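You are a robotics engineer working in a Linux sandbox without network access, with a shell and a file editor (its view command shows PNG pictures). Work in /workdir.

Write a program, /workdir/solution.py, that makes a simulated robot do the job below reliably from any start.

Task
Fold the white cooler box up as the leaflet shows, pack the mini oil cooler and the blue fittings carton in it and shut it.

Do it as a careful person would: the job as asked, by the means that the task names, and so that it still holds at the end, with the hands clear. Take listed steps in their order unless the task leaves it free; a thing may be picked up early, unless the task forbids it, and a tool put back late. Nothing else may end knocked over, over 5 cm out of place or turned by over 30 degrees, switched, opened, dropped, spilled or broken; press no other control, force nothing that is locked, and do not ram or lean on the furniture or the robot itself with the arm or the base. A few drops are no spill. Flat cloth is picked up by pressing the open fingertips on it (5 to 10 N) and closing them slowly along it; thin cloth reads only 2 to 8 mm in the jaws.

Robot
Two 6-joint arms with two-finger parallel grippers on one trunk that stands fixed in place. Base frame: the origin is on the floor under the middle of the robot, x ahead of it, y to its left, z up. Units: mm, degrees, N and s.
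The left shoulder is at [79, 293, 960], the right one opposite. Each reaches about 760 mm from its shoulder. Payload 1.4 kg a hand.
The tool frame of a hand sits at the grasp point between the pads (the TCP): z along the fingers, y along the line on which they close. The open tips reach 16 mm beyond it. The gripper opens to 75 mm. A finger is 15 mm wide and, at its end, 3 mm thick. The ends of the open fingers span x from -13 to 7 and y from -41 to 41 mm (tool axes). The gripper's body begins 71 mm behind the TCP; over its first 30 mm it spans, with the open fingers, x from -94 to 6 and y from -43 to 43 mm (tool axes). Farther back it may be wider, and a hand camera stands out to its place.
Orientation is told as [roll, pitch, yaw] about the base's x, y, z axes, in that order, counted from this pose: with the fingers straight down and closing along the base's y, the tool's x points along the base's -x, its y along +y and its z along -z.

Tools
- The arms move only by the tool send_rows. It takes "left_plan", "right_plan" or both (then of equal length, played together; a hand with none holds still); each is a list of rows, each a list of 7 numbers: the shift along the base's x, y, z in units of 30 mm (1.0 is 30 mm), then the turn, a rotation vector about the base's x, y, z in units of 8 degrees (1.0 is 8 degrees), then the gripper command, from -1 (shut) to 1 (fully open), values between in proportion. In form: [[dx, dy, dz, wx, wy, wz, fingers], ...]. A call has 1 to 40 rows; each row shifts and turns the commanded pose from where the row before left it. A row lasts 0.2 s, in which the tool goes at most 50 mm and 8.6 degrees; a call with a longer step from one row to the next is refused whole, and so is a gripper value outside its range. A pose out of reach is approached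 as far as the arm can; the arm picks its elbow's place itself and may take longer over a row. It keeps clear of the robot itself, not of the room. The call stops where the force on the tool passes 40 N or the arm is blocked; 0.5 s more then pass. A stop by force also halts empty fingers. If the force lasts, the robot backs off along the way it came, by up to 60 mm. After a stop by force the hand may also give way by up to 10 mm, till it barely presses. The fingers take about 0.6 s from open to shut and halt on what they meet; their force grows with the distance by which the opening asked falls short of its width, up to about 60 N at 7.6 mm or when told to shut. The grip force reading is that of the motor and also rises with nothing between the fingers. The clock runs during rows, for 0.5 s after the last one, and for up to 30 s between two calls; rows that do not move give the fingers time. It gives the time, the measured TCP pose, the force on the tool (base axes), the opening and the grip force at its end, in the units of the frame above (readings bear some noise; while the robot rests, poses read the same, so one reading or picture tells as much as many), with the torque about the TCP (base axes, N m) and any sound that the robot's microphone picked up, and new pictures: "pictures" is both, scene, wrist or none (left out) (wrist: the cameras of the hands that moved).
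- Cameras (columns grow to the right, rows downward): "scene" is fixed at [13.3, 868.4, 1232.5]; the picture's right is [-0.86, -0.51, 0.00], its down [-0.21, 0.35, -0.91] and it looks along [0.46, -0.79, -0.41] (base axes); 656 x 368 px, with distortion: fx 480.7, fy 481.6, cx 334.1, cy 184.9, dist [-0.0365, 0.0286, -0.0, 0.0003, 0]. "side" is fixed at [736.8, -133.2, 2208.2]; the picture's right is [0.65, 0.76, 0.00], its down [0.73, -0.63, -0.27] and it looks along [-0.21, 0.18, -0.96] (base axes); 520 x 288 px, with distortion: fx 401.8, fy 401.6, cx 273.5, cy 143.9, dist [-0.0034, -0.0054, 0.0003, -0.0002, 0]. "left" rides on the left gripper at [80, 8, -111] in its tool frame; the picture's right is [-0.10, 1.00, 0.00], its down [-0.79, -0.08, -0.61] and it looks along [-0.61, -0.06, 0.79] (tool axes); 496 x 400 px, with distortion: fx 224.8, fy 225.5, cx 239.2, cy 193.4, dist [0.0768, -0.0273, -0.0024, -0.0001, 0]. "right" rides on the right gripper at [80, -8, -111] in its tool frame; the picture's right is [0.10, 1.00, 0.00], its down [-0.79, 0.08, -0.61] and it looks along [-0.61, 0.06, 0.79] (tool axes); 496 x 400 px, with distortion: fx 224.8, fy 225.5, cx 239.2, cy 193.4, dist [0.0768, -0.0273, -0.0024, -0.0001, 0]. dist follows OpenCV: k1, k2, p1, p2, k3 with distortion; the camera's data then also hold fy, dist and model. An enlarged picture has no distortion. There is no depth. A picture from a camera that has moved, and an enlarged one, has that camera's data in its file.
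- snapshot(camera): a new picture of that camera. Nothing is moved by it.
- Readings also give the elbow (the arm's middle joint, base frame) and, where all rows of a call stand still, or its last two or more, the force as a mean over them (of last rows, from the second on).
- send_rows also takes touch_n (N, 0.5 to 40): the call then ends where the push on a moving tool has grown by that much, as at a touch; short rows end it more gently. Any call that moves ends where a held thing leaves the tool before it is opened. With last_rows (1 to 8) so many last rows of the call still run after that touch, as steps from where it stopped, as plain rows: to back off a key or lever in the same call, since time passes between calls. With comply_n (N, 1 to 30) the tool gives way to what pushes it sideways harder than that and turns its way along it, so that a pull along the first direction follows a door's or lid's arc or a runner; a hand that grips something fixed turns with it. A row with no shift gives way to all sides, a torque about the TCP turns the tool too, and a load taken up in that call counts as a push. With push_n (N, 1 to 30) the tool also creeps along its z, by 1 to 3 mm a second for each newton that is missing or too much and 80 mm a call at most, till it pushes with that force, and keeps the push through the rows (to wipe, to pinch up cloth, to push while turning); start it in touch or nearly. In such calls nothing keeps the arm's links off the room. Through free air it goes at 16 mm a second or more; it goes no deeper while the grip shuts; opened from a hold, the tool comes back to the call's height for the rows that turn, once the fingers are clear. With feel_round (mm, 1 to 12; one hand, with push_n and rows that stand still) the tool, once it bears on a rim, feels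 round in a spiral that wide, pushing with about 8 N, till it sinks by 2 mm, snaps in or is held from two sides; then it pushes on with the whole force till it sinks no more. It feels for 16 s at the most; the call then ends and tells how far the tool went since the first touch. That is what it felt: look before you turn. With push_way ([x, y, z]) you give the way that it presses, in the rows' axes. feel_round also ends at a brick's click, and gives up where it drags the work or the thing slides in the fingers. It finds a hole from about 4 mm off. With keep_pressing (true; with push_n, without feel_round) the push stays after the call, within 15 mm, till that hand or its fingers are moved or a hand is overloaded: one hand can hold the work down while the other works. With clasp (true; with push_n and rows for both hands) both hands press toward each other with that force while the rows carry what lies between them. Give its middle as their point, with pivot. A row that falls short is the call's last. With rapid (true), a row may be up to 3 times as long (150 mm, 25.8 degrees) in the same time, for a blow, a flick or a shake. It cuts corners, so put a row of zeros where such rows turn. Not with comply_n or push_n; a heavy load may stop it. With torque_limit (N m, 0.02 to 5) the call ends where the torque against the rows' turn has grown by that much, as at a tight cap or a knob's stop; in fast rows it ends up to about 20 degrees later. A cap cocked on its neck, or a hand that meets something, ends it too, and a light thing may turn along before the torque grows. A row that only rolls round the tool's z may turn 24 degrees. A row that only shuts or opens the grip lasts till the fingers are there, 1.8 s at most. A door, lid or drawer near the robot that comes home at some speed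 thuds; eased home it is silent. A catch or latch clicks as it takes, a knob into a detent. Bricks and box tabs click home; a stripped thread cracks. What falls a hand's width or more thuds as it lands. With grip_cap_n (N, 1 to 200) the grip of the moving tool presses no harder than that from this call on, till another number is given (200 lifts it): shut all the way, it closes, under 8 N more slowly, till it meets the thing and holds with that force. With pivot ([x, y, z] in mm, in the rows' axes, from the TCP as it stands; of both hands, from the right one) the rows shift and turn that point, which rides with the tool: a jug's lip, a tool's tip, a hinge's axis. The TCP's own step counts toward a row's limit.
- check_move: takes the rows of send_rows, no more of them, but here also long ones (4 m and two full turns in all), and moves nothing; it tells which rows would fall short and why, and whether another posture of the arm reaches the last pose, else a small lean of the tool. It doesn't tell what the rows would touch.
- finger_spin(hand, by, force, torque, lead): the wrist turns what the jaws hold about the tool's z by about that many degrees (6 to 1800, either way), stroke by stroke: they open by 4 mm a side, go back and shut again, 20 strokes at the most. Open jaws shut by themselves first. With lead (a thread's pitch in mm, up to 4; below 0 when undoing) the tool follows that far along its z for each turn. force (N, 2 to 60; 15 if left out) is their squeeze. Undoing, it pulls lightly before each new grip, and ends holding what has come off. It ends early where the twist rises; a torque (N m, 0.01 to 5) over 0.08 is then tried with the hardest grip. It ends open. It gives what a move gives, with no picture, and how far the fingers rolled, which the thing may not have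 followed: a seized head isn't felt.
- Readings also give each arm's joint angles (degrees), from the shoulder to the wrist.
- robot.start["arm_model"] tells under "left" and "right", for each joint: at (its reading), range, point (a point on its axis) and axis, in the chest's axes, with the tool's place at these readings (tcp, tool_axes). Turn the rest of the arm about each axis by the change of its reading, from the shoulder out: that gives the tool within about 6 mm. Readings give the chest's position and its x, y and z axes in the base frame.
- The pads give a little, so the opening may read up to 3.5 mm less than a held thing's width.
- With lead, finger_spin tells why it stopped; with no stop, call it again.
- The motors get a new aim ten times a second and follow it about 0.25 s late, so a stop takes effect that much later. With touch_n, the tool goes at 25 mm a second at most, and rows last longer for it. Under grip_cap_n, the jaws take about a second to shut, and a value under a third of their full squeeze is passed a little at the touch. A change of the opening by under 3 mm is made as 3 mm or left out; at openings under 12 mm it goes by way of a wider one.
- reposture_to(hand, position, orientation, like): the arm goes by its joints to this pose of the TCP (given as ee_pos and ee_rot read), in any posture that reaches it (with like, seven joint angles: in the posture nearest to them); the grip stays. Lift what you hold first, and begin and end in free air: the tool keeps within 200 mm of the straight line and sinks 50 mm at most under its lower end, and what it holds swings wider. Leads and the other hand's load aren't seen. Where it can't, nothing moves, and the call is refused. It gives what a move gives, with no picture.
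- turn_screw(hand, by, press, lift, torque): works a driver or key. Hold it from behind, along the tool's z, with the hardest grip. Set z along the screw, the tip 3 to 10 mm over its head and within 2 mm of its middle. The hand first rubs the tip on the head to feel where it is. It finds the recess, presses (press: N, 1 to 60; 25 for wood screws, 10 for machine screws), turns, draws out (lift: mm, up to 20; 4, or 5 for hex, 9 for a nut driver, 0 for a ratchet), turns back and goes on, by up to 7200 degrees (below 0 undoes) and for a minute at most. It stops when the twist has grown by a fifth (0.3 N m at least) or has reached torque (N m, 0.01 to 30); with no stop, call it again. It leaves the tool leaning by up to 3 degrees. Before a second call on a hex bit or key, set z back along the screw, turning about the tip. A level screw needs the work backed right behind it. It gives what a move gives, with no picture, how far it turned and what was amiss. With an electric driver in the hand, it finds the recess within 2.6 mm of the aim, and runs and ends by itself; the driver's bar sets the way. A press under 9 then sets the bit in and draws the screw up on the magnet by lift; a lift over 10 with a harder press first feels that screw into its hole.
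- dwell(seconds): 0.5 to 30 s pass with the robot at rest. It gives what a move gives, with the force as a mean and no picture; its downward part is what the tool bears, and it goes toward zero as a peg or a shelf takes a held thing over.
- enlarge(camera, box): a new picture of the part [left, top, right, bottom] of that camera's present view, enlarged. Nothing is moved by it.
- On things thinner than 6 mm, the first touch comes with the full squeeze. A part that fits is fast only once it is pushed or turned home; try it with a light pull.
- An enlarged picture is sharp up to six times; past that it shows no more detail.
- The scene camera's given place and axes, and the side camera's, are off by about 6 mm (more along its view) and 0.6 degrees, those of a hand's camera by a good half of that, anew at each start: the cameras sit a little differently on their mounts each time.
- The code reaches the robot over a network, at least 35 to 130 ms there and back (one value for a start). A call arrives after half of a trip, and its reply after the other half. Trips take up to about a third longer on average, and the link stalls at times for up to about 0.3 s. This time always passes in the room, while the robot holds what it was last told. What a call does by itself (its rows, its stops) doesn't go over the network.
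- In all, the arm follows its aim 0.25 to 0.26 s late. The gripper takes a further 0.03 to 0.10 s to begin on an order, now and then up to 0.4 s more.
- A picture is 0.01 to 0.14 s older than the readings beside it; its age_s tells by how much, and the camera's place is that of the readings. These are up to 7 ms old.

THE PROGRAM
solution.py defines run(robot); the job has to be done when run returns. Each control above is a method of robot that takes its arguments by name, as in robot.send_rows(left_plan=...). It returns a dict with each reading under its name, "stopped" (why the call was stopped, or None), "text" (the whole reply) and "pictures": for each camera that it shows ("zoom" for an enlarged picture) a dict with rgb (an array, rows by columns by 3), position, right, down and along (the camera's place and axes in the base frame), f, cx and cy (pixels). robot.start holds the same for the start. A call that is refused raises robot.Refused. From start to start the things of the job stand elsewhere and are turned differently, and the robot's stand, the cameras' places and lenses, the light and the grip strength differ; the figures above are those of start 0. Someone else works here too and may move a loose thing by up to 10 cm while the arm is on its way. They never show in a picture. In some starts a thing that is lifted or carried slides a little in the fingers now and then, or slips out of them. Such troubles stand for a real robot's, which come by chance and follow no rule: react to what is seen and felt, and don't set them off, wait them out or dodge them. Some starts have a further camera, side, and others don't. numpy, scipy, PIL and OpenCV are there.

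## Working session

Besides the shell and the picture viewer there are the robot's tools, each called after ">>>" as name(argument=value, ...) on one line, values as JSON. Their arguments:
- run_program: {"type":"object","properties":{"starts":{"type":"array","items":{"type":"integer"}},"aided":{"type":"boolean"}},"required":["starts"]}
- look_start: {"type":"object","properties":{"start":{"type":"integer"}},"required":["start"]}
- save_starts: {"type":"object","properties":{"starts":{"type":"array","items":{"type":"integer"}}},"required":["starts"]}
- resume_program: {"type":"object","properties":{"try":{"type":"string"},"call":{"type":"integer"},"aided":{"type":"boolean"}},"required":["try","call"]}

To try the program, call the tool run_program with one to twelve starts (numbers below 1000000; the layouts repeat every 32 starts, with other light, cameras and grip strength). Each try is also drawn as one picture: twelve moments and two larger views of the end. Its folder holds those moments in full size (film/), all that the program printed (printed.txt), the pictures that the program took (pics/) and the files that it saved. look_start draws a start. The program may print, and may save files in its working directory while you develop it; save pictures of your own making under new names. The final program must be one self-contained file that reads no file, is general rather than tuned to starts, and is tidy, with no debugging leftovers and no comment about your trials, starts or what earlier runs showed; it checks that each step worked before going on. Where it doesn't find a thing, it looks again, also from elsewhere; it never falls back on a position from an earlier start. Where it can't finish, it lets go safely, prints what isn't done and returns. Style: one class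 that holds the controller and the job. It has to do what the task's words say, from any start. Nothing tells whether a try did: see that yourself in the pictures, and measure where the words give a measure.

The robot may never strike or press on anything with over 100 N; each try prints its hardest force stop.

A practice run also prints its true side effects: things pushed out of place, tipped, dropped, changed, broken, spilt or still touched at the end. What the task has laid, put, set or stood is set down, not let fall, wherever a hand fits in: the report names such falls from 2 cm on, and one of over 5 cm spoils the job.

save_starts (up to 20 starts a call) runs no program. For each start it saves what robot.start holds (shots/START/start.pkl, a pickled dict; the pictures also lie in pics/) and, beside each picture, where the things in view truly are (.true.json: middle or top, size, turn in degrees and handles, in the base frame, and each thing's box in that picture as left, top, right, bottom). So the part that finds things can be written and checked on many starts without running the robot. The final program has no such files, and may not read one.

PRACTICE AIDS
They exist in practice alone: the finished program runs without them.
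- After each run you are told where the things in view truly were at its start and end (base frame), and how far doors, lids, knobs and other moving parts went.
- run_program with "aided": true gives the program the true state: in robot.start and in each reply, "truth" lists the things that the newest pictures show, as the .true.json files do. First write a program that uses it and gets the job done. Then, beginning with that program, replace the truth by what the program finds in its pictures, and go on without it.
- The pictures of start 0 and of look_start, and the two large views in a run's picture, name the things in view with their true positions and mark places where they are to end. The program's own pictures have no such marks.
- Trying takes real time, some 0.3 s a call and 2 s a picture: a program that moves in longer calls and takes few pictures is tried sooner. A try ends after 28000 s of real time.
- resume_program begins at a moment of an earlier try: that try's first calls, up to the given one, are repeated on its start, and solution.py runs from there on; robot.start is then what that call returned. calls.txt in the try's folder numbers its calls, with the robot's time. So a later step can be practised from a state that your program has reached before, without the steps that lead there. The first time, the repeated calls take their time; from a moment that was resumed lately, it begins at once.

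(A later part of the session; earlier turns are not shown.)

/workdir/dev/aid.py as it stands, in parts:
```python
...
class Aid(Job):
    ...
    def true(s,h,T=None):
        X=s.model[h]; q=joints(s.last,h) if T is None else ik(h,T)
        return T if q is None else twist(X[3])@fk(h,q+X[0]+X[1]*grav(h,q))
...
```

```bash
cd /workdir; cat dev/aid.py dev/dry.py; cat dev/ctl.py | head -120; cat dev/v1.py; cat solution.py
```

```text
"""dev subclass: truth instead of perception, offline arm model, logging"""
import pickle,copy
from job import *
import ctl
np.set_printoptions(precision=1,suppress=True,linewidth=200)
class Aid(Job):
    def __init__(s,robot,tag='10'):
        M=pickle.load(open('/workdir/dev/model.pkl','rb')); s.model={h:M[tag,h] for h in H}; s.tang={}; s.log=[('start',{},robot.start,{})]
        super().__init__(robot); s.see(robot.start); s.look(); s.edge=245
    def see(s,r):
        o=type('o',(),{})(); o.ang=s.tang; ctl.Ctl.see(o,r)
        if hasattr(o,'Bt'): s.Bt,s.tb=o.Bt,o.tb
        if 'truth' in r:
            s.T=o.T; s.__dict__.setdefault('goods',{}).update({n:boxT(*s.T[n]['centre'][:2],s.T[n]['yaw'],s.T[n]['centre'][2]-13) for n in GOODS if n in s.T})
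    def look(s,*h): s.B=s.Bt; s.ang={n:s.tang.get(n,0) for n in HINGE}
    def true(s,h,T=None):
        X=s.model[h]; q=joints(s.last,h) if T is None else ik(h,T)
        return T if q is None else twist(X[3])@fk(h,q+X[0]+X[1]*grav(h,q))
    def raw(s,h,T):
        X=s.model[h]; q=ik(h,inv(twist(X[3]))@T)
        return T if q is None else fk(h,q-X[0]-X[1]*grav(h,q))
    def call(s,name,**kw):
        r=super().call(name,**kw); s.see(r)
        for k,v in r.items():
            if 'sound' in k or 'heard' in k: print('   SOUND',k,v)
        s.log.append((name,kw,r,copy.deepcopy({k:getattr(s,k) for k in('cmd','bias','sgn','key','holder','pin','B','tang')}))); return r
    def resume(s,run,n):
        s.log=pickle.load(open('/workdir/runs/%s/log.pkl'%run,'rb'))[:n+1]; t=s.tang; g=s.goods; [s.see(e[2]) for e in s.log]; s.__dict__.update(copy.deepcopy(s.log[n][3])); s.tang.update(t); s.look()
    def save(s): pickle.dump(s.log,open('log.pkl','wb'))
    def note(s,*a): print('  ',*a)
    def show(s,tag,*hs):
        o='%d t%.0f %s'%(len(s.log)-1,s.last['time'],tag)
        for h in hs: o+=' %s%s F%s w%.0f'%(h[0],s.tip(h),(-s.B[:3,:3].T@np.array(s.last[h+'_wrist_force'])).round(),s.last[h+'_width'])
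        was=getattr(s,'shown',{}); s.shown=dict(s.tang)
        o+=' '+' '.join('%s%.0f'%(k,v) for k,v in s.tang.items() if abs(v-was.get(k,0))>.9)+' B%d,%d,%d,%d,%d'%(*s.tb[0],s.tb[1],s.tb[2])
        print(' '.join(o.replace('.0,',',').replace('. ',' ').replace('.]',']').split()))
"""kinematic dry run: python3 dev/dry.py START [RUN CALL]"""
import sys,pickle,json,glob,runpy,os,copy,time
sys.path.insert(0,'/workdir/dev')
from geo import *
import aid
class Dry:
    class Refused(Exception): pass
    def __init__(s,n):
        s.start=pickle.load(open(f'/workdir/shots/{n}/start.pkl','rb')); T={}
        for f in glob.glob(f'/workdir/shots/{n}/pics/*.true.json'):
            for t in json.load(open(f))['things']: T[t['name']]=t
        s.start['truth']=list(T.values())
        if len(sys.argv)>2:
            for e in pickle.load(open(f'/workdir/runs/{sys.argv[2]}/log.pkl','rb'))[:int(sys.argv[3])+1]: s.start.update(e[2])
        s.T={h:toolT(s.start,h) for h in('left','right')}; s.w={'left':75.,'right':75.}; s.n=0; s.t=0
        if len(sys.argv)>2: s.T=copy.deepcopy(e[3]['cmd'])
    def reply(s):
        r={k:v for k,v in s.start.items() if k not in('arm_model','pictures','heard')}; s.n+=1; r['time']=s.t; r['stopped']=None
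        for h,T in s.T.items():
            r[h+'_ee_pos']=T[:3,3].tolist(); r[h+'_ee_rot']=R2rpy(T[:3,:3]).tolist(); r[h+'_width']=s.w[h]
            q=ik(h,T); r[h+'_joint angles']=np.insert(q if q is not None else np.zeros(6),2,0).tolist()
        return r
    def send_rows(s,**k):
        for h in [h for h in s.T if h+'_plan' in k]:
            assert 1<=len(k[h+'_plan'])<=40; worst=99; n=len(k[h+'_plan'])
            for r in k[h+'_plan']:
                r=np.array(r); assert np.linalg.norm(r[:3])*30<=50 and np.linalg.norm(r[3:6])*8<=8.6,r
                s.T[h]=TF(rv(r[3:6]*8)@s.T[h][:3,:3],s.T[h][:3,3]+30*r[:3]); s.w[h]=(r[6]+1)*37.5; m=margin(h,s.T[h])
                if m<worst: worst=m; q=ik(h,s.T[h])
            if worst<.5: print('### call',s.n+1,h,'margin',round(worst,1),q,s.T[h][:3,3])
        s.t+=n*.2+.6; return s.reply()
    def dwell(s,seconds): s.t+=seconds; return s.reply()
    def snapshot(s,camera,box=None): return s.reply()
    enlarge=snapshot
FAKE=eval(os.environ.get('ANG','{}'))
def look(s,*h):
    if not hasattr(s,'B'): s.B=s.Bt
    s.ang={n:s.tang.get(n,0) for n in aid.HINGE}; s.ang.update(FAKE)
aid.Aid.see0=aid.Aid.see; aid.Aid.look=look; aid.Aid.show=lambda *a:None; aid.Aid.settle=lambda *a,**k:None
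os.makedirs('/tmp/dry',exist_ok=True); os.chdir('/tmp/dry'); t=time.time()
rb=Dry(int(sys.argv[1])); runpy.run_path('/workdir/solution.py')['run'](rb); print('dry ok',rb.n,'calls, sim %.0f s, cpu %.0f s'%(rb.t,time.time()-t))
import pickle,time,copy
from geo import *
np.set_printoptions(precision=1,suppress=True,linewidth=200)
KJ=np.array([80,80,80,18,11,10.]); H=('left','right'); FR=np.array([.25,.85,.55,.55,.5,.4])
SHORT={'left side':'LS','right side':'RS','left front ear':'LF','right front ear':'RF','left back ear':'LB','right back ear':'RB','front wall':'FW','wall top':'WT','inner wall':'IW','back wall':'BW','lid':'LID','left lid wing':'LW','right lid wing':'RW','lid flap':'TK'}
def lerp(A,B,s):
    return TF(rv(logR(B[:3,:3]@A[:3,:3].T)*s)@A[:3,:3],A[:3,3]*(1-s)+B[:3,3]*s)
def frame(z,x=None,y=None):
    z=unit(z)
    if x is None: x=np.cross(y,z)
    x=unit(np.asarray(x,float)-z*(z@np.asarray(x,float))); return np.c_[x,np.cross(z,x),z]
class Ctl:
    def __init__(s,robot):
        s.r=robot; s.last=dict(robot.start); s.log=[('start',{},robot.start,{})]
        s.g={h:robot.start[h+'_width'] for h in H}
        s.cmd={h:toolT(robot.start,h) for h in H}
        s.dR={h:np.eye(3) for h in H}; s.dp={h:np.zeros(3) for h in H}
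        s.want={h:s.cmd[h].copy() for h in H}; s.sgn={h:np.zeros(6) for h in H}; s.mount={}; s.model=None; s.F={h:np.zeros(3) for h in H}; s.off={h:np.array([0,0,16.]) for h in H}; s.bias={h:np.zeros(3) for h in H}; s.ang={}; s.quiet=False; s.B=None
        s.see(robot.start)
    def see(s,r):
        if 'truth' not in r: return
        T=truth_box(r['truth']); s.T=T
        for n,k in SHORT.items():
            if n in T: s.ang[k]=T[n]['now']
        if '' in T:
            b=T['']; c=np.array(b['centre'][:2]); a=b['yaw']; s.tb=(b['centre'],b['yaw'],b.get('tilt'))
            s.Bt=boxT(c[0],c[1],a)
            PV={'left side':(-91.5,0),'right side':(91.5,0),'front wall':(0,-71.6),'back wall':(0,71.5)}
            A=[(0,0)]+[PV[n] for n in PV if n in T]; Bp=[c]+[T[n]['pivot'][:2] for n in PV if n in T]
            if len(A)>2:
                A=np.array(A,float);Bp=np.array(Bp,float); z=((Bp-Bp.mean(0))@[1,1j]*np.conj((A-A.mean(0))@[1,1j])).sum(); z/=abs(z)
                o=Bp.mean(0)@[1,1j]-z*(A.mean(0)@[1,1j]); s.Bt=boxT(o.real,o.imag,np.degrees(np.angle(z)))
    def call(s,name,**kw):
        r=getattr(s.r,name)(**kw)
        if 'left_ee_pos' in r: s.last.update(r)
        s.see(r)
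        s.log.append((name,kw,r,{h:s.cmd[h].copy() for h in H},copy.deepcopy({k:getattr(s,k) for k in('want','F','g','sgn','off','B','bias','ang')})))
        return r
    def resume(s,run,n):
        L=pickle.load(open('/workdir/runs/%s/log.pkl'%run,'rb'))[:n+1]; e=L[n]; s.log=L; s.cmd=e[3]
        if len(e)>4:
            a=s.ang; s.__dict__.update(e[4]); s.ang.update(a)
        else:
            s.B=s.Bt; s.g={h:0 for h in H}
        if len(e)>4 and e[2].get('stopped'):
            for h in H:
                if h+'_plan' in e[1]: s.cmd[h]=s.read(h); s.want[h]=s.read(h)
    def save(s): pickle.dump(s.log,open('log.pkl','wb'))
    def read(s,h): return toolT(s.last,h)
    def true(s,h,T=None):
        T=s.read(h) if T is None else T
        if s.model:
            X=s.model[h]; q=ik(h,T)
            if q is None: return T
            return twist(X[3])@fk(h,q+X[0]+X[1]*grav(h,q))
        return TF(s.dR[h]@T[:3,:3],T[:3,3]+s.dp[h])
    def raw(s,h,T):
        if s.model:
            A=T
            for i in range(3): A=T@inv(s.true(h,A))@A if False else A@inv(s.true(h,A))@T
            return A
        return TF(s.dR[h].T@T[:3,:3],T[:3,3]-s.dp[h])
    def use(s,tag):
        M=pickle.load(open('/workdir/dev/model.pkl','rb')); s.model={h:M[tag,h] for h in H}
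    def settle(s,h,tol=1.,n=3,off=None):
        for i in range(n):
            off_=s.off[h] if off is None else off
            e=ap(s.want[h],off_)-ap(s.read(h),off_)
            if np.linalg.norm(e)<tol: break
            s.bias[h]=s.bias[h]+e*.8; q=s.quiet; s.quiet=True; s.play({h:[s.want[h]]}); s.quiet=q
    def show(s,tag,hs=H):
        o='%d %s'%(len(s.log)-1,tag)
        for h in hs:
            T=s.true(h); T=inv(s.B)@T if s.B is not None else T
            o+=' %s%s F%s w%.1f'%(h[0],ap(T,s.off[h]),s.B[:3,:3].T@np.array(s.last.get(h+'_wrist_force')),s.last[h+'_width'])
        o+=' '+' '.join('%s%.0f'%(k,v) for k,v in s.ang.items() if abs(v)>.6)+' B%d,%d,%d,%d,%d'%(*s.tb[0],s.tb[1],s.tb[2])
        if s.last.get('stopped'): o+=' STOP '+s.last['stopped']
        print(o.replace('.0,',',').replace('.0]',']').replace('  ',' '))
    def play(s,paths,grips=None,tag='',comp=1.,F=None,**kw):
        F0={h:s.F[h].copy() for h in H}
        for h in (F or {}): s.F[h]=s.B[:3,:3]@np.array(F[h],float)
        """paths: hand -> list of raw poses, one per row"""
        n=max(len(p) for p in paths.values())
        for i0 in range(0,n,40):
            plans={}
            for h,P in paths.items():
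                rows=[];A=s.cmd[h]
                for i in range(i0,min(n,i0+40)):
                    Bm=P[min(i,len(P)-1)]
                    qa,qb=ik(h,s.want[h]),ik(h,Bm); s.want[h]=Bm
                    if qa is not None and qb is not None:
                        s.sgn[h]=np.clip(s.sgn[h]+(qb-qa)/.15,-1,1)
                        f=F0[h]+(s.F[h]-F0[h])*min(1,(i+1)/len(P)); dq=np.degrees(jac(h,qb,s.off[h])[:3].T@f/KJ)
                        Bm=TF(None,s.bias[h])@fk(h,np.clip(qb+dq+comp*FR*s.sgn[h],LO+.3,HI-.3))
                    A0=A; dpp=np.linalg.norm(Bm[:3,3]-A[:3,3])/49; dww=np.linalg.norm(logR(Bm[:3,:3]@A[:3,:3].T))/8.5
                    if max(dpp,dww)>1: Bm=lerp(A,Bm,1/max(dpp,dww))
                    if grips and h in grips: s.g[h]=grips[h][min(i,len(grips[h])-1)]
                    rows.append([float(v) for v in np.r_[(Bm[:3,3]-A[:3,3])/30,logR(Bm[:3,:3]@A[:3,:3].T)/8,np.clip(s.g[h]/37.5-1,-1,1)]]); A=Bm
                plans[h+'_plan']=rows; s.cmd[h]=A
            k={a:b for a,b in kw.items() if b is not None}
            if i0+40<n: k.pop('pictures',None)
            r=s.call('send_rows',**plans,**k)
            odd=[(a,b) for a,b in r.items() if 'reach' in a or 'sound' in a or 'heard' in a]
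            if odd: print('   !!',odd)
            if r['stopped'] or any('reach' in a for a,b in odd):
                for h in paths: s.cmd[h]=s.read(h); s.want[h]=s.read(h); s.sgn[h]*=0
                break
        if not s.quiet: s.show(tag,list(paths))
        return r
    def line(s,h,Ts,step=25.,turn=7.):
        A=s.want[h];P=[]
        for T in Ts:
            T=s.raw(h,T)
            n=max(1,int(np.ceil(max(np.linalg.norm(T[:3,3]-A[:3,3])/step,np.linalg.norm(logR(T[:3,:3]@A[:3,:3].T))/turn))))
            P+=[lerp(A,T,(i+1)/n) for i in range(n)]; A=T
        return P
    def move(s,h,*Ts,step=25.,turn=7.,g=None,hold=0,f=None,**kw):
        if f is not None: kw['F']={h:f}
        P=s.line(h,Ts,step,turn) or [s.want[h]]; P+=[P[-1]]*hold
        return s.play({h:P},{h:[g]} if g is not None else None,**kw)
"""offline: survey logs"""
import sys,pickle,time; sys.path.insert(0,'/workdir/dev'); import build
from built import *
np.set_printoptions(precision=2,suppress=True,linewidth=200)
class Replay:
    def __init__(s,L): s.L=L; s.start=L[0][2]; s.i=0
    def snapshot(s,camera,box=None): r=s.L[s.i][2]; s.i+=1; return r
    enlarge=snapshot
def draw(s,v,state=None):
    im=v.camera['rgb'].copy(); im[~v.seen]//=2; _,_,px,n=s.features(v,s.state if state is None else state,np.ones(15,bool))
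    if len(px):
        o,c=find_edges(v.white,px,n,2.5)
        for p,g in zip(px,(c>.3)&(abs(o)<1.5)): cv2.circle(im,tuple(p.round().astype(int).tolist()),1,(0,255,0) if g else(255,0,0),-1)
    return im
def truth(r): return {t['name']:t for t in r.get('truth',[])}
if __name__=='__main__':
  for st in('10','42'):
    L=pickle.load(open(f'/workdir/runs/007_start{st}/log.pkl','rb')); R=Replay(L); s=Job(R)
    for h,i in(('left',4),('right',31)):
        order=iter((i+1,i)); R.enlarge=lambda **k:L[next(order)][2]; print(st,h,s.fit_fingers(h),untwist(s.mount(h,s.state)@inv(s.mounts[h])),pickle.load(open('/workdir/dev/model.pkl','rb'))[st,h][2][:3])
  for n in(0,2,5,7,10,13,14,19):
    L=pickle.load(open(f'/workdir/runs/065_start{n}/log.pkl','rb')); R=Replay(L); s=Job(R); t=time.time(); V=[]; b=truth(R.start)['white cooler box']; out=''
    for i,h in((2,'left'),(4,'right'),(7,'left'),(8,'right'),(0,'scene')):
        R.i=i; s.last.update(L[i-1 if i else 0][2]); v=s.picture(h); ok=s.fit(v,*((70,10) if V and any(x.ok for x in V) else(280,180))); v.ok=ok; V.append(v)
        out+=' %s %.2f'%(ok,s.align(v,s.state,[],(2.5,))[2])
    print(n,out,s.state[BOX]-np.r_[b['centre'][:2],b['yaw']],'%.1fs'%(time.time()-t))
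    pickle.dump((s.state,s.covariance,V),open(f'/tmp/s{n}.pkl','wb'))
import sys; sys.path.insert(0,'/workdir/dev')
from aid import *
def look(h,x,y,z,pitch,inward,roll):
    sg=1 if h=='left' else -1
    return pose((x,sg*y,z),frame((np.tan(np.radians(pitch)),-sg*np.tan(np.radians(inward)),-1),(-1,0,0))@rv([0,0,sg*roll]))
class Raw(Aid):
    def true(s,h,T=None): return toolT(s.last,h) if T is None else T
    def raw(s,h,T): return T
def run(robot):
    s=Raw(robot)
    try:
        s.goto({h:Key(look(h,335,170,980,1,4,0),w=75) for h in H})
        for h in H: s.call('snapshot',camera=h); s.call('enlarge',camera=h,box=[157,125,322,225])
        s.goto({h:Key(look(h,400,200,1030,15,6,-12),w=0) for h in H})
        for h in H: s.call('snapshot',camera=h)
        for n in GOODS:
            b=s.solo(s.shifts(n,s.goods[n]),list(HINGE))
            if b is None: print('no posture',n); continue
            K=b[2](); s.approach(b[1],K[0]); s.call('snapshot',camera=b[1])
    except Trouble as e: print('TROUBLE',e)
    finally: s.save()
```

```bash
cd /workdir; ls runs/052_start10 runs/064_start10; for r in 051 052 053; do echo "== $r"; cat runs/${r}_start10/solution.py 2>/dev/null | head -30; cat runs/${r}_start10/printed.txt | cut -c1-170 | tail -22; done; echo == 064; cat runs/064_start10/printed.txt | cut -c1-190
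```

```text
runs/052_start10:
calls.txt
film
film.png
log.pkl
printed.txt
solution.py

runs/064_start10:
calls.txt
film
film.png
log.pkl
printed.txt
solution.py
== 051
import sys; sys.path.insert(0,'/workdir/dev')
from aid import *
def run(robot):
    s=Aid(robot); s.resume('050_start10',136)
    try:
        h='right'; k=s.key[h]; _,u,e=s.hinge('FW'); p=s.P((20,-73,19))
        for lam in(6,12,18,24):
            k2=k.but(T=about(p,-e*lam*np.sign(cross(-e,-u)[2]))@k.T,F=2*UP-3*u,shut=True,rows=3)
            s.move(h,k2,grip_cap_n=50); s.show('rock %d'%lam,h)
        s.move(h,k.but(shut=True,F=-3*u-2*UP,rows=4)); s.show('back',h)
        s.move(h,k.but(shut=True,F=-3*u-16*UP,rows=4)); s.show('press',h)
        s.move(h,k.but(F=Z3,shut=True,rows=2),k.but(F=Z3,shut=False,w=26,rows=4),grip_cap_n=200); s.show('open',h)
        s.call('snapshot',camera='right')
    except Trouble as e: print('TROUBLE',e)
    finally: s.save()
137 t297 rock 6 r[ 20.9 -59.1 21.9] F[-0 -0 4] w11 LS90 RS90 LF90 RF90 LB87 RB87 FW89 WT72 IW102 B373,59,741,0,0
138 t299 rock 12 r[ 21.4 -61.9 22.5] F[-6 -5 2] w12 LS90 RS90 LF90 RF90 LB87 RB87 FW90 WT68 IW108 B373,58,741,-1,0
139 t300 rock 18 r[ 21.2 -62.5 23.7] F[-1 -5 3] w14 LS90 RS90 LF90 RF90 LB87 RB87 FW89 WT58 IW112 B373,57,741,-1,0
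140 t301 rock 24 r[ 21 -62.2 25.7] F[-2 -5 0] w16 LS90 RS90 LF90 RF90 LB87 RB87 FW89 WT44 IW119 B373,57,741,-1,0
141 t303 back r[ 18.9 -62.7 21.3] F[ 3 3 -0] w8 LS90 RS90 LF90 RF90 LB87 RB87 FW90 WT65 IW115 B373,57,741,-1,0
142 t304 press r[ 19.5 -63.9 19.5] F[ 1 2 -14] w8 LS90 RS90 LF90 RF90 LB87 RB87 FW90 WT65 IW115 B373,57,741,-1,0
143 t307 open r[ 21.4 -62.6 25.6] F[-1 -1 -1] w26 LS88 RS89 LF89 RF89 LB87 RB87 FW87 WT66 IW84 B373,57,741,-1,0
== 052
import sys; sys.path.insert(0,'/workdir/dev')
from aid import *
def run(robot):
    s=Aid(robot); s.resume('051_start10',141)
    try:
        h='right'; k=s.key[h]; _,u,e=s.hinge('FW'); p=s.P((20,-73,30))
        for lam in(-6,-12,-18,-24):
            k2=k.but(T=about(p,-e*lam*np.sign(cross(-e,-u)[2]))@k.T,F=-8*UP-3*u,shut=True,rows=3)
            s.move(h,k2,grip_cap_n=40); s.show('rock %d'%lam,h); print([ (k,v) for k,v in s.last.items() if 'left' not in k and 'right' not in k and k not in('text','truth','pictures','arm_model') and 'chest' not in k])
        s.move(h,k2.but(F=Z3,shut=True,rows=2),k2.but(F=Z3,shut=False,w=30,rows=4),grip_cap_n=200); s.show('open',h)
        s.call('snapshot',camera='right')
    except Trouble as e: print('TROUBLE',e)
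    finally: s.save()
142 t305 rock -6 r[ 20.3 -61 19.7] F[ 3 6 -6] w10 LS90 RS90 LF90 RF90 LB87 RB87 FW91 WT68 IW112 B373,57,741,-1,0
[('stopped', None), ('time', 304.6)]
143 t306 rock -12 r[ 20.6 -61.1 18.6] F[ 3 7 -6] w12 LS90 RS90 LF90 RF90 LB87 RB87 FW91 WT77 IW103 B374,57,741,-1,0
[('stopped', None), ('time', 306.3)]
   SOUND heard click, click
144 t308 rock -18 r[ 21.4 -61.5 18.2] F[-3 3 -8] w14 LS90 RS90 LF90 RF90 LB87 RB87 FW91 WT80 IW101 B374,57,741,-1,0
[('stopped', None), ('time', 307.9), ('heard', 'click, click')]
TROUBLE a pose is out of reach
== 053
import sys; sys.path.insert(0,'/workdir/dev')
from aid import *
def run(robot):
    s=Aid(robot); s.resume('052_start10',144)
    try:
        h='right'; k=s.key[h]; _,u,e=s.hinge('FW'); p=s.P((20,-73,30))
        k2=k.but(T=about(p,-e*14*np.sign(cross(-e,-u)[2]))@k.T,F=-3*UP,rows=3)
        s.move(h,k2); s.show('back',h)
        s.move(h,k2.but(F=Z3,shut=False,w=30,rows=4),grip_cap_n=200); s.show('open',h)
        s.rise(*H); s.show('up')
        s.call('snapshot',camera='right')
    except Trouble as e: print('TROUBLE',e)
    finally: s.save()
145 t310 back r[ 21.1 -64.6 18.6] F[ 2 0 -0] w9 LS90 RS90 LF90 RF90 LB87 RB87 FW90 WT80 IW101 B374,57,741,-1,0
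146 t311 open r[ 19.2 -68 19.5] F[ 0 -1 0] w30 LS90 RS90 LF90 RF90 LB87 RB87 FW90 WT79 IW100 B374,57,741,-1,0
147 t313 up LS90 RS90 LF90 RF90 LB87 RB87 FW90 WT79 IW100 B374,57,742,-1,0
== 064
   team left cost 0 gap 65 holder [  0.  -68.5  47. ] [-0.   6.4 -7.7] -15.0
   (0, 0, -90, 32)
267 t524 up l[ -1 178.3 139.6] F[-2 -1 2] w0 LS90 RS90 LF90 RF90 LB88 RB87 FW91 WT79 IW100 LW96 BW49 LID5 TK49 RW87 B408,1,741,8,0
268 t527 pushed l[-1.9 -0.2 87.3] F[ 1 -3 -2] w0 r[ -2.5 -68.9 44.4] F[ 1 5 -15] w0 LB90 RB90 BW91 LID60 B408,2,741,8,0
   (0, 12, -1)
   (0, 0, -1)
272 t532 near l[-2 -0 86.6] F[ 1 -2 -1] w0 r[ -2.6 -66.7 106.5] F[ 1 -1 0] w56 FW90 B408,1,741,8,0
273 t533 touch l[-1.7 -0.3 86.6] F[ 1 -2 -1] w0 r[ -1.6 -70.2 95.9] F[-1 1 -0] w56 LID63 TK53 B408,2,741,8,0
274 t536 left l[-0.5 88 4.6] F[ 0 -1 -0] w0 r[ -1.3 -70.9 95.9] F[-0 0 -2] w56 B408,2,741,8,0
275 t538 stop l[ 2.3 79.5 -2.9] F[ -0 -1 -16] w0 r[ -1.3 -70.9 95.9] F[-1 0 -2] w56 B408,2,741,8,0
276 t540 g3 [-61 88] tip [-69 83] r[ -2.3 -59.9 89.2] F[ 2 2 -0] w60 RB89 BW84 LID69 TK70 B408,2,741,8,0
277 t541 g4 [-58 82] tip [-64 78] r[ -2.4 -53.8 84.9] F[ 1 3 -1] w53 TK81 B408,5,741,8,0
280 t544 settled tip [-66 74] r[ -1.7 -55.7 81.4] F[ 1 2 -2] w53 LID70 B408,5,741,8,0
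281 t545 g5 [-56 74] tip [-66 60] r[ -1.4 -54.1 72 ] F[-2 1 -2] w47 BW85 LID75 TK86 B408,5,741,8,0
284 t547 settled tip [-66 59] r[ -1.1 -55 71.7] F[ 1 1 -1] w47 B408,5,741,8,0
285 t548 g6 [-57 60] tip [-67 50] r[ -1.6 -56.5 62.5] F[-0 1 -0] w47 LID78 B408,5,741,8,0
288 t550 settled tip [-68 49] r[ -0.2 -57.3 61 ] F[ 1 1 -0] w47 B408,5,741,8,0
289 t552 g7 [-59 44] tip [-64 42] r[ 2.4 -56.4 51.4] F[ 1 2 -2] w46 LID80 TK91 B408,5,741,8,0
290 t554 g8 [-16 57] tip [-64 23] r[ 9.4 -21.3 56.9] F[ 2 0 -1] w49 BW87 LID87 TK90 B409,4,741,8,0
293 t560 g9 [-17 43] tip [-63 2] r[ 8.8 -28 41.5] F[ 1 1 -3] w55 LID96 TK84 B409,4,741,8,0
294 t561 g10 [-17 43] tip [-63 2] r[ 9.1 -28.6 40.5] F[ 2 -0 -9] w55 B409,4,741,8,0
296 t571 g11 [-17 88] tip [-63 2] r[ 12.4 -27.6 87.2] F[-1 -1 1] w55 B409,5,741,8,0
297 t582 end B409,5,741,8,0
```

```bash
cd /workdir; cat > /tmp/lay.py <<'E'
import json,glob
for n in range(20):
    T={}
    for f in glob.glob(f'/workdir/shots/{n}/pics/*.true.json'):
        for t in json.load(open(f))['things']: T[t['name']]=t
    if n==0:
        for k,t in T.items():
            if 'cooler box' not in k or k=='white cooler box': print(k,{a:b for a,b in t.items() if a not in('name','box')})
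    print(n,' | '.join('%s %d,%d,%d'%(k.split()[-1],*t['centre'][:2],t.get('yaw',0)) for k,t in T.items() if 'centre' in t and 'now' not in t))
E
python3 /tmp/lay.py; cat /tmp/b.py
```

```text
white cooler box {'centre': [494.0, 169.0, 741.0], 'size': [183.0, 143.0, 3.0], 'yaw': -20.0, 'tilt': 0, 'foot_top_z': [740.0, 743.0]}
mini oil cooler {'centre': [511.0, -96.0, 753.0], 'size': [140.0, 48.0, 26.0], 'yaw': -24.0, 'tilt': 0, 'foot_top_z': [740.0, 766.0]}
blue fittings carton {'centre': [360.0, -95.0, 753.0], 'size': [80.0, 34.0, 26.0], 'yaw': -100.0, 'tilt': 0, 'foot_top_z': [740.0, 766.0]}
0 box 494,169,-20 | cooler 511,-96,-24 | carton 360,-95,-100
1 box 459,56,17 | cooler 700,-159,-178 | carton 406,-182,-140
2 box 399,226,-40 | cooler 420,-91,22 | carton 328,9,11
3 box 465,88,-75 | cooler 471,-151,165 | carton 305,-159,-102
4 box 341,77,-64 | cooler 477,-191,104 | carton 317,-184,137
5 box 435,35,21 | cooler 445,-208,168 | carton 324,-217,-93
6 box 446,154,-60 | cooler 528,-81,-8 | carton 380,-93,128
7 box 361,72,-53 | cooler 518,-102,15 | carton 274,-141,8
8 box 404,26,-110 | cooler 570,-300,-175 | carton 412,-202,175
9 box 516,170,23 | cooler 491,-57,168 | carton 334,-89,156
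10 box 433,-16,-72 | cooler 583,-263,40 | carton 413,-254,122 | t-shirt 490,507,-91
11 box 401,101,-122 | cooler 316,-157,82 | carton 491,-129,-38
12 box 423,30,4 | cooler 604,-92,-137 | carton 522,-220,86 | t-shirt 490,557,-91
13 box 382,23,-27 | cooler 566,-169,166 | carton 400,-263,25
14 box 422,74,-113 | cooler 533,-186,-86 | carton 416,-210,-94 | t-shirt 440,557,-91
15 box 382,125,-98 | cooler 443,-175,-5 | carton 327,-108,-174
16 box 476,266,-44 | cooler 638,54,161 | carton 484,-6,121
17 box 469,152,-56 | cooler 601,-51,-41 | carton 453,-112,-2
18 box 453,164,-51 | cooler 629,-194,5 | carton 643,-86,10
19 box 488,207,-83 | cooler 542,-76,-28 | carton 369,-22,-58
import sys; sys.path.insert(0,'/workdir/dev')
from v1 import *
ims=[]
for n in(0,2,5,7,10,13,14,19):
    L=pickle.load(open(f'/workdir/runs/065_start{n}/log.pkl','rb')); R=Replay(L); s=Job(R); V=[]
    for i,h in((2,'left'),(4,'right'),(7,'left'),(8,'right')):
        R.i=i; s.last.update(L[i-1][2]); v=s.picture(h); s.fit(v,*((70,10) if V else(280,180))); V.append(v)
    for v in V: v.eye=s.eye(v,s.state)
    t=time.time(); o=''; b=truth(R.start)['white cooler box']; G=lying(*b['centre'][:2],b['yaw'])@inv(s.box)
    def err(name,r):
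        g=truth(r)[name]; e=planar(inv(lying(*g['centre'][:2],g['yaw']))@G@s.goods[name]); e[2]=(e[2]+90)%180-90; return e.round(1)
    for name in SIZE: o+=' %s %s'%(s.spot(name,V,380),err(name,R.start))
    t=time.time()-t; s.chart(V)
    for name,i in((COOLER,10),(CARTON,12)):
        R.i=i; s.last.update(L[i-1][2]); v=s.picture('right'); s.fit(v); o+=' %s %s'%(s.spot(name,[v],120),err(name,L[i][2]))
    print(n,o,s.edges,'%.1fs'%t)
    im=np.max([cv2.remap(v.camera['rgb']*v.seen[...,None],project(v.camera,at(inv(v.eye),CHART)).astype('f4'),None,1) for v in V],0); im[s.blocked]//=np.array([1,2,2],'u1')
    im=cv2.resize(im,None,fx=2,fy=2)
    for p in s.furniture: cv2.circle(im,tuple((((p-CHART[0,0])/CELL*2)[1::-1]).astype(int).tolist()),0,(255,255,0) if p[2]<790 else(0,255,255))
    e=((s.edges-CHART[0,0,:2])/CELL*2).astype(int); im[e[0]]=im[:,e[1]]=255; ims.append(im[::-1,::-1])
cv2.imwrite('/tmp/m.png',np.vstack([np.hstack(ims[:4]),np.hstack(ims[4:])])[...,::-1])
```

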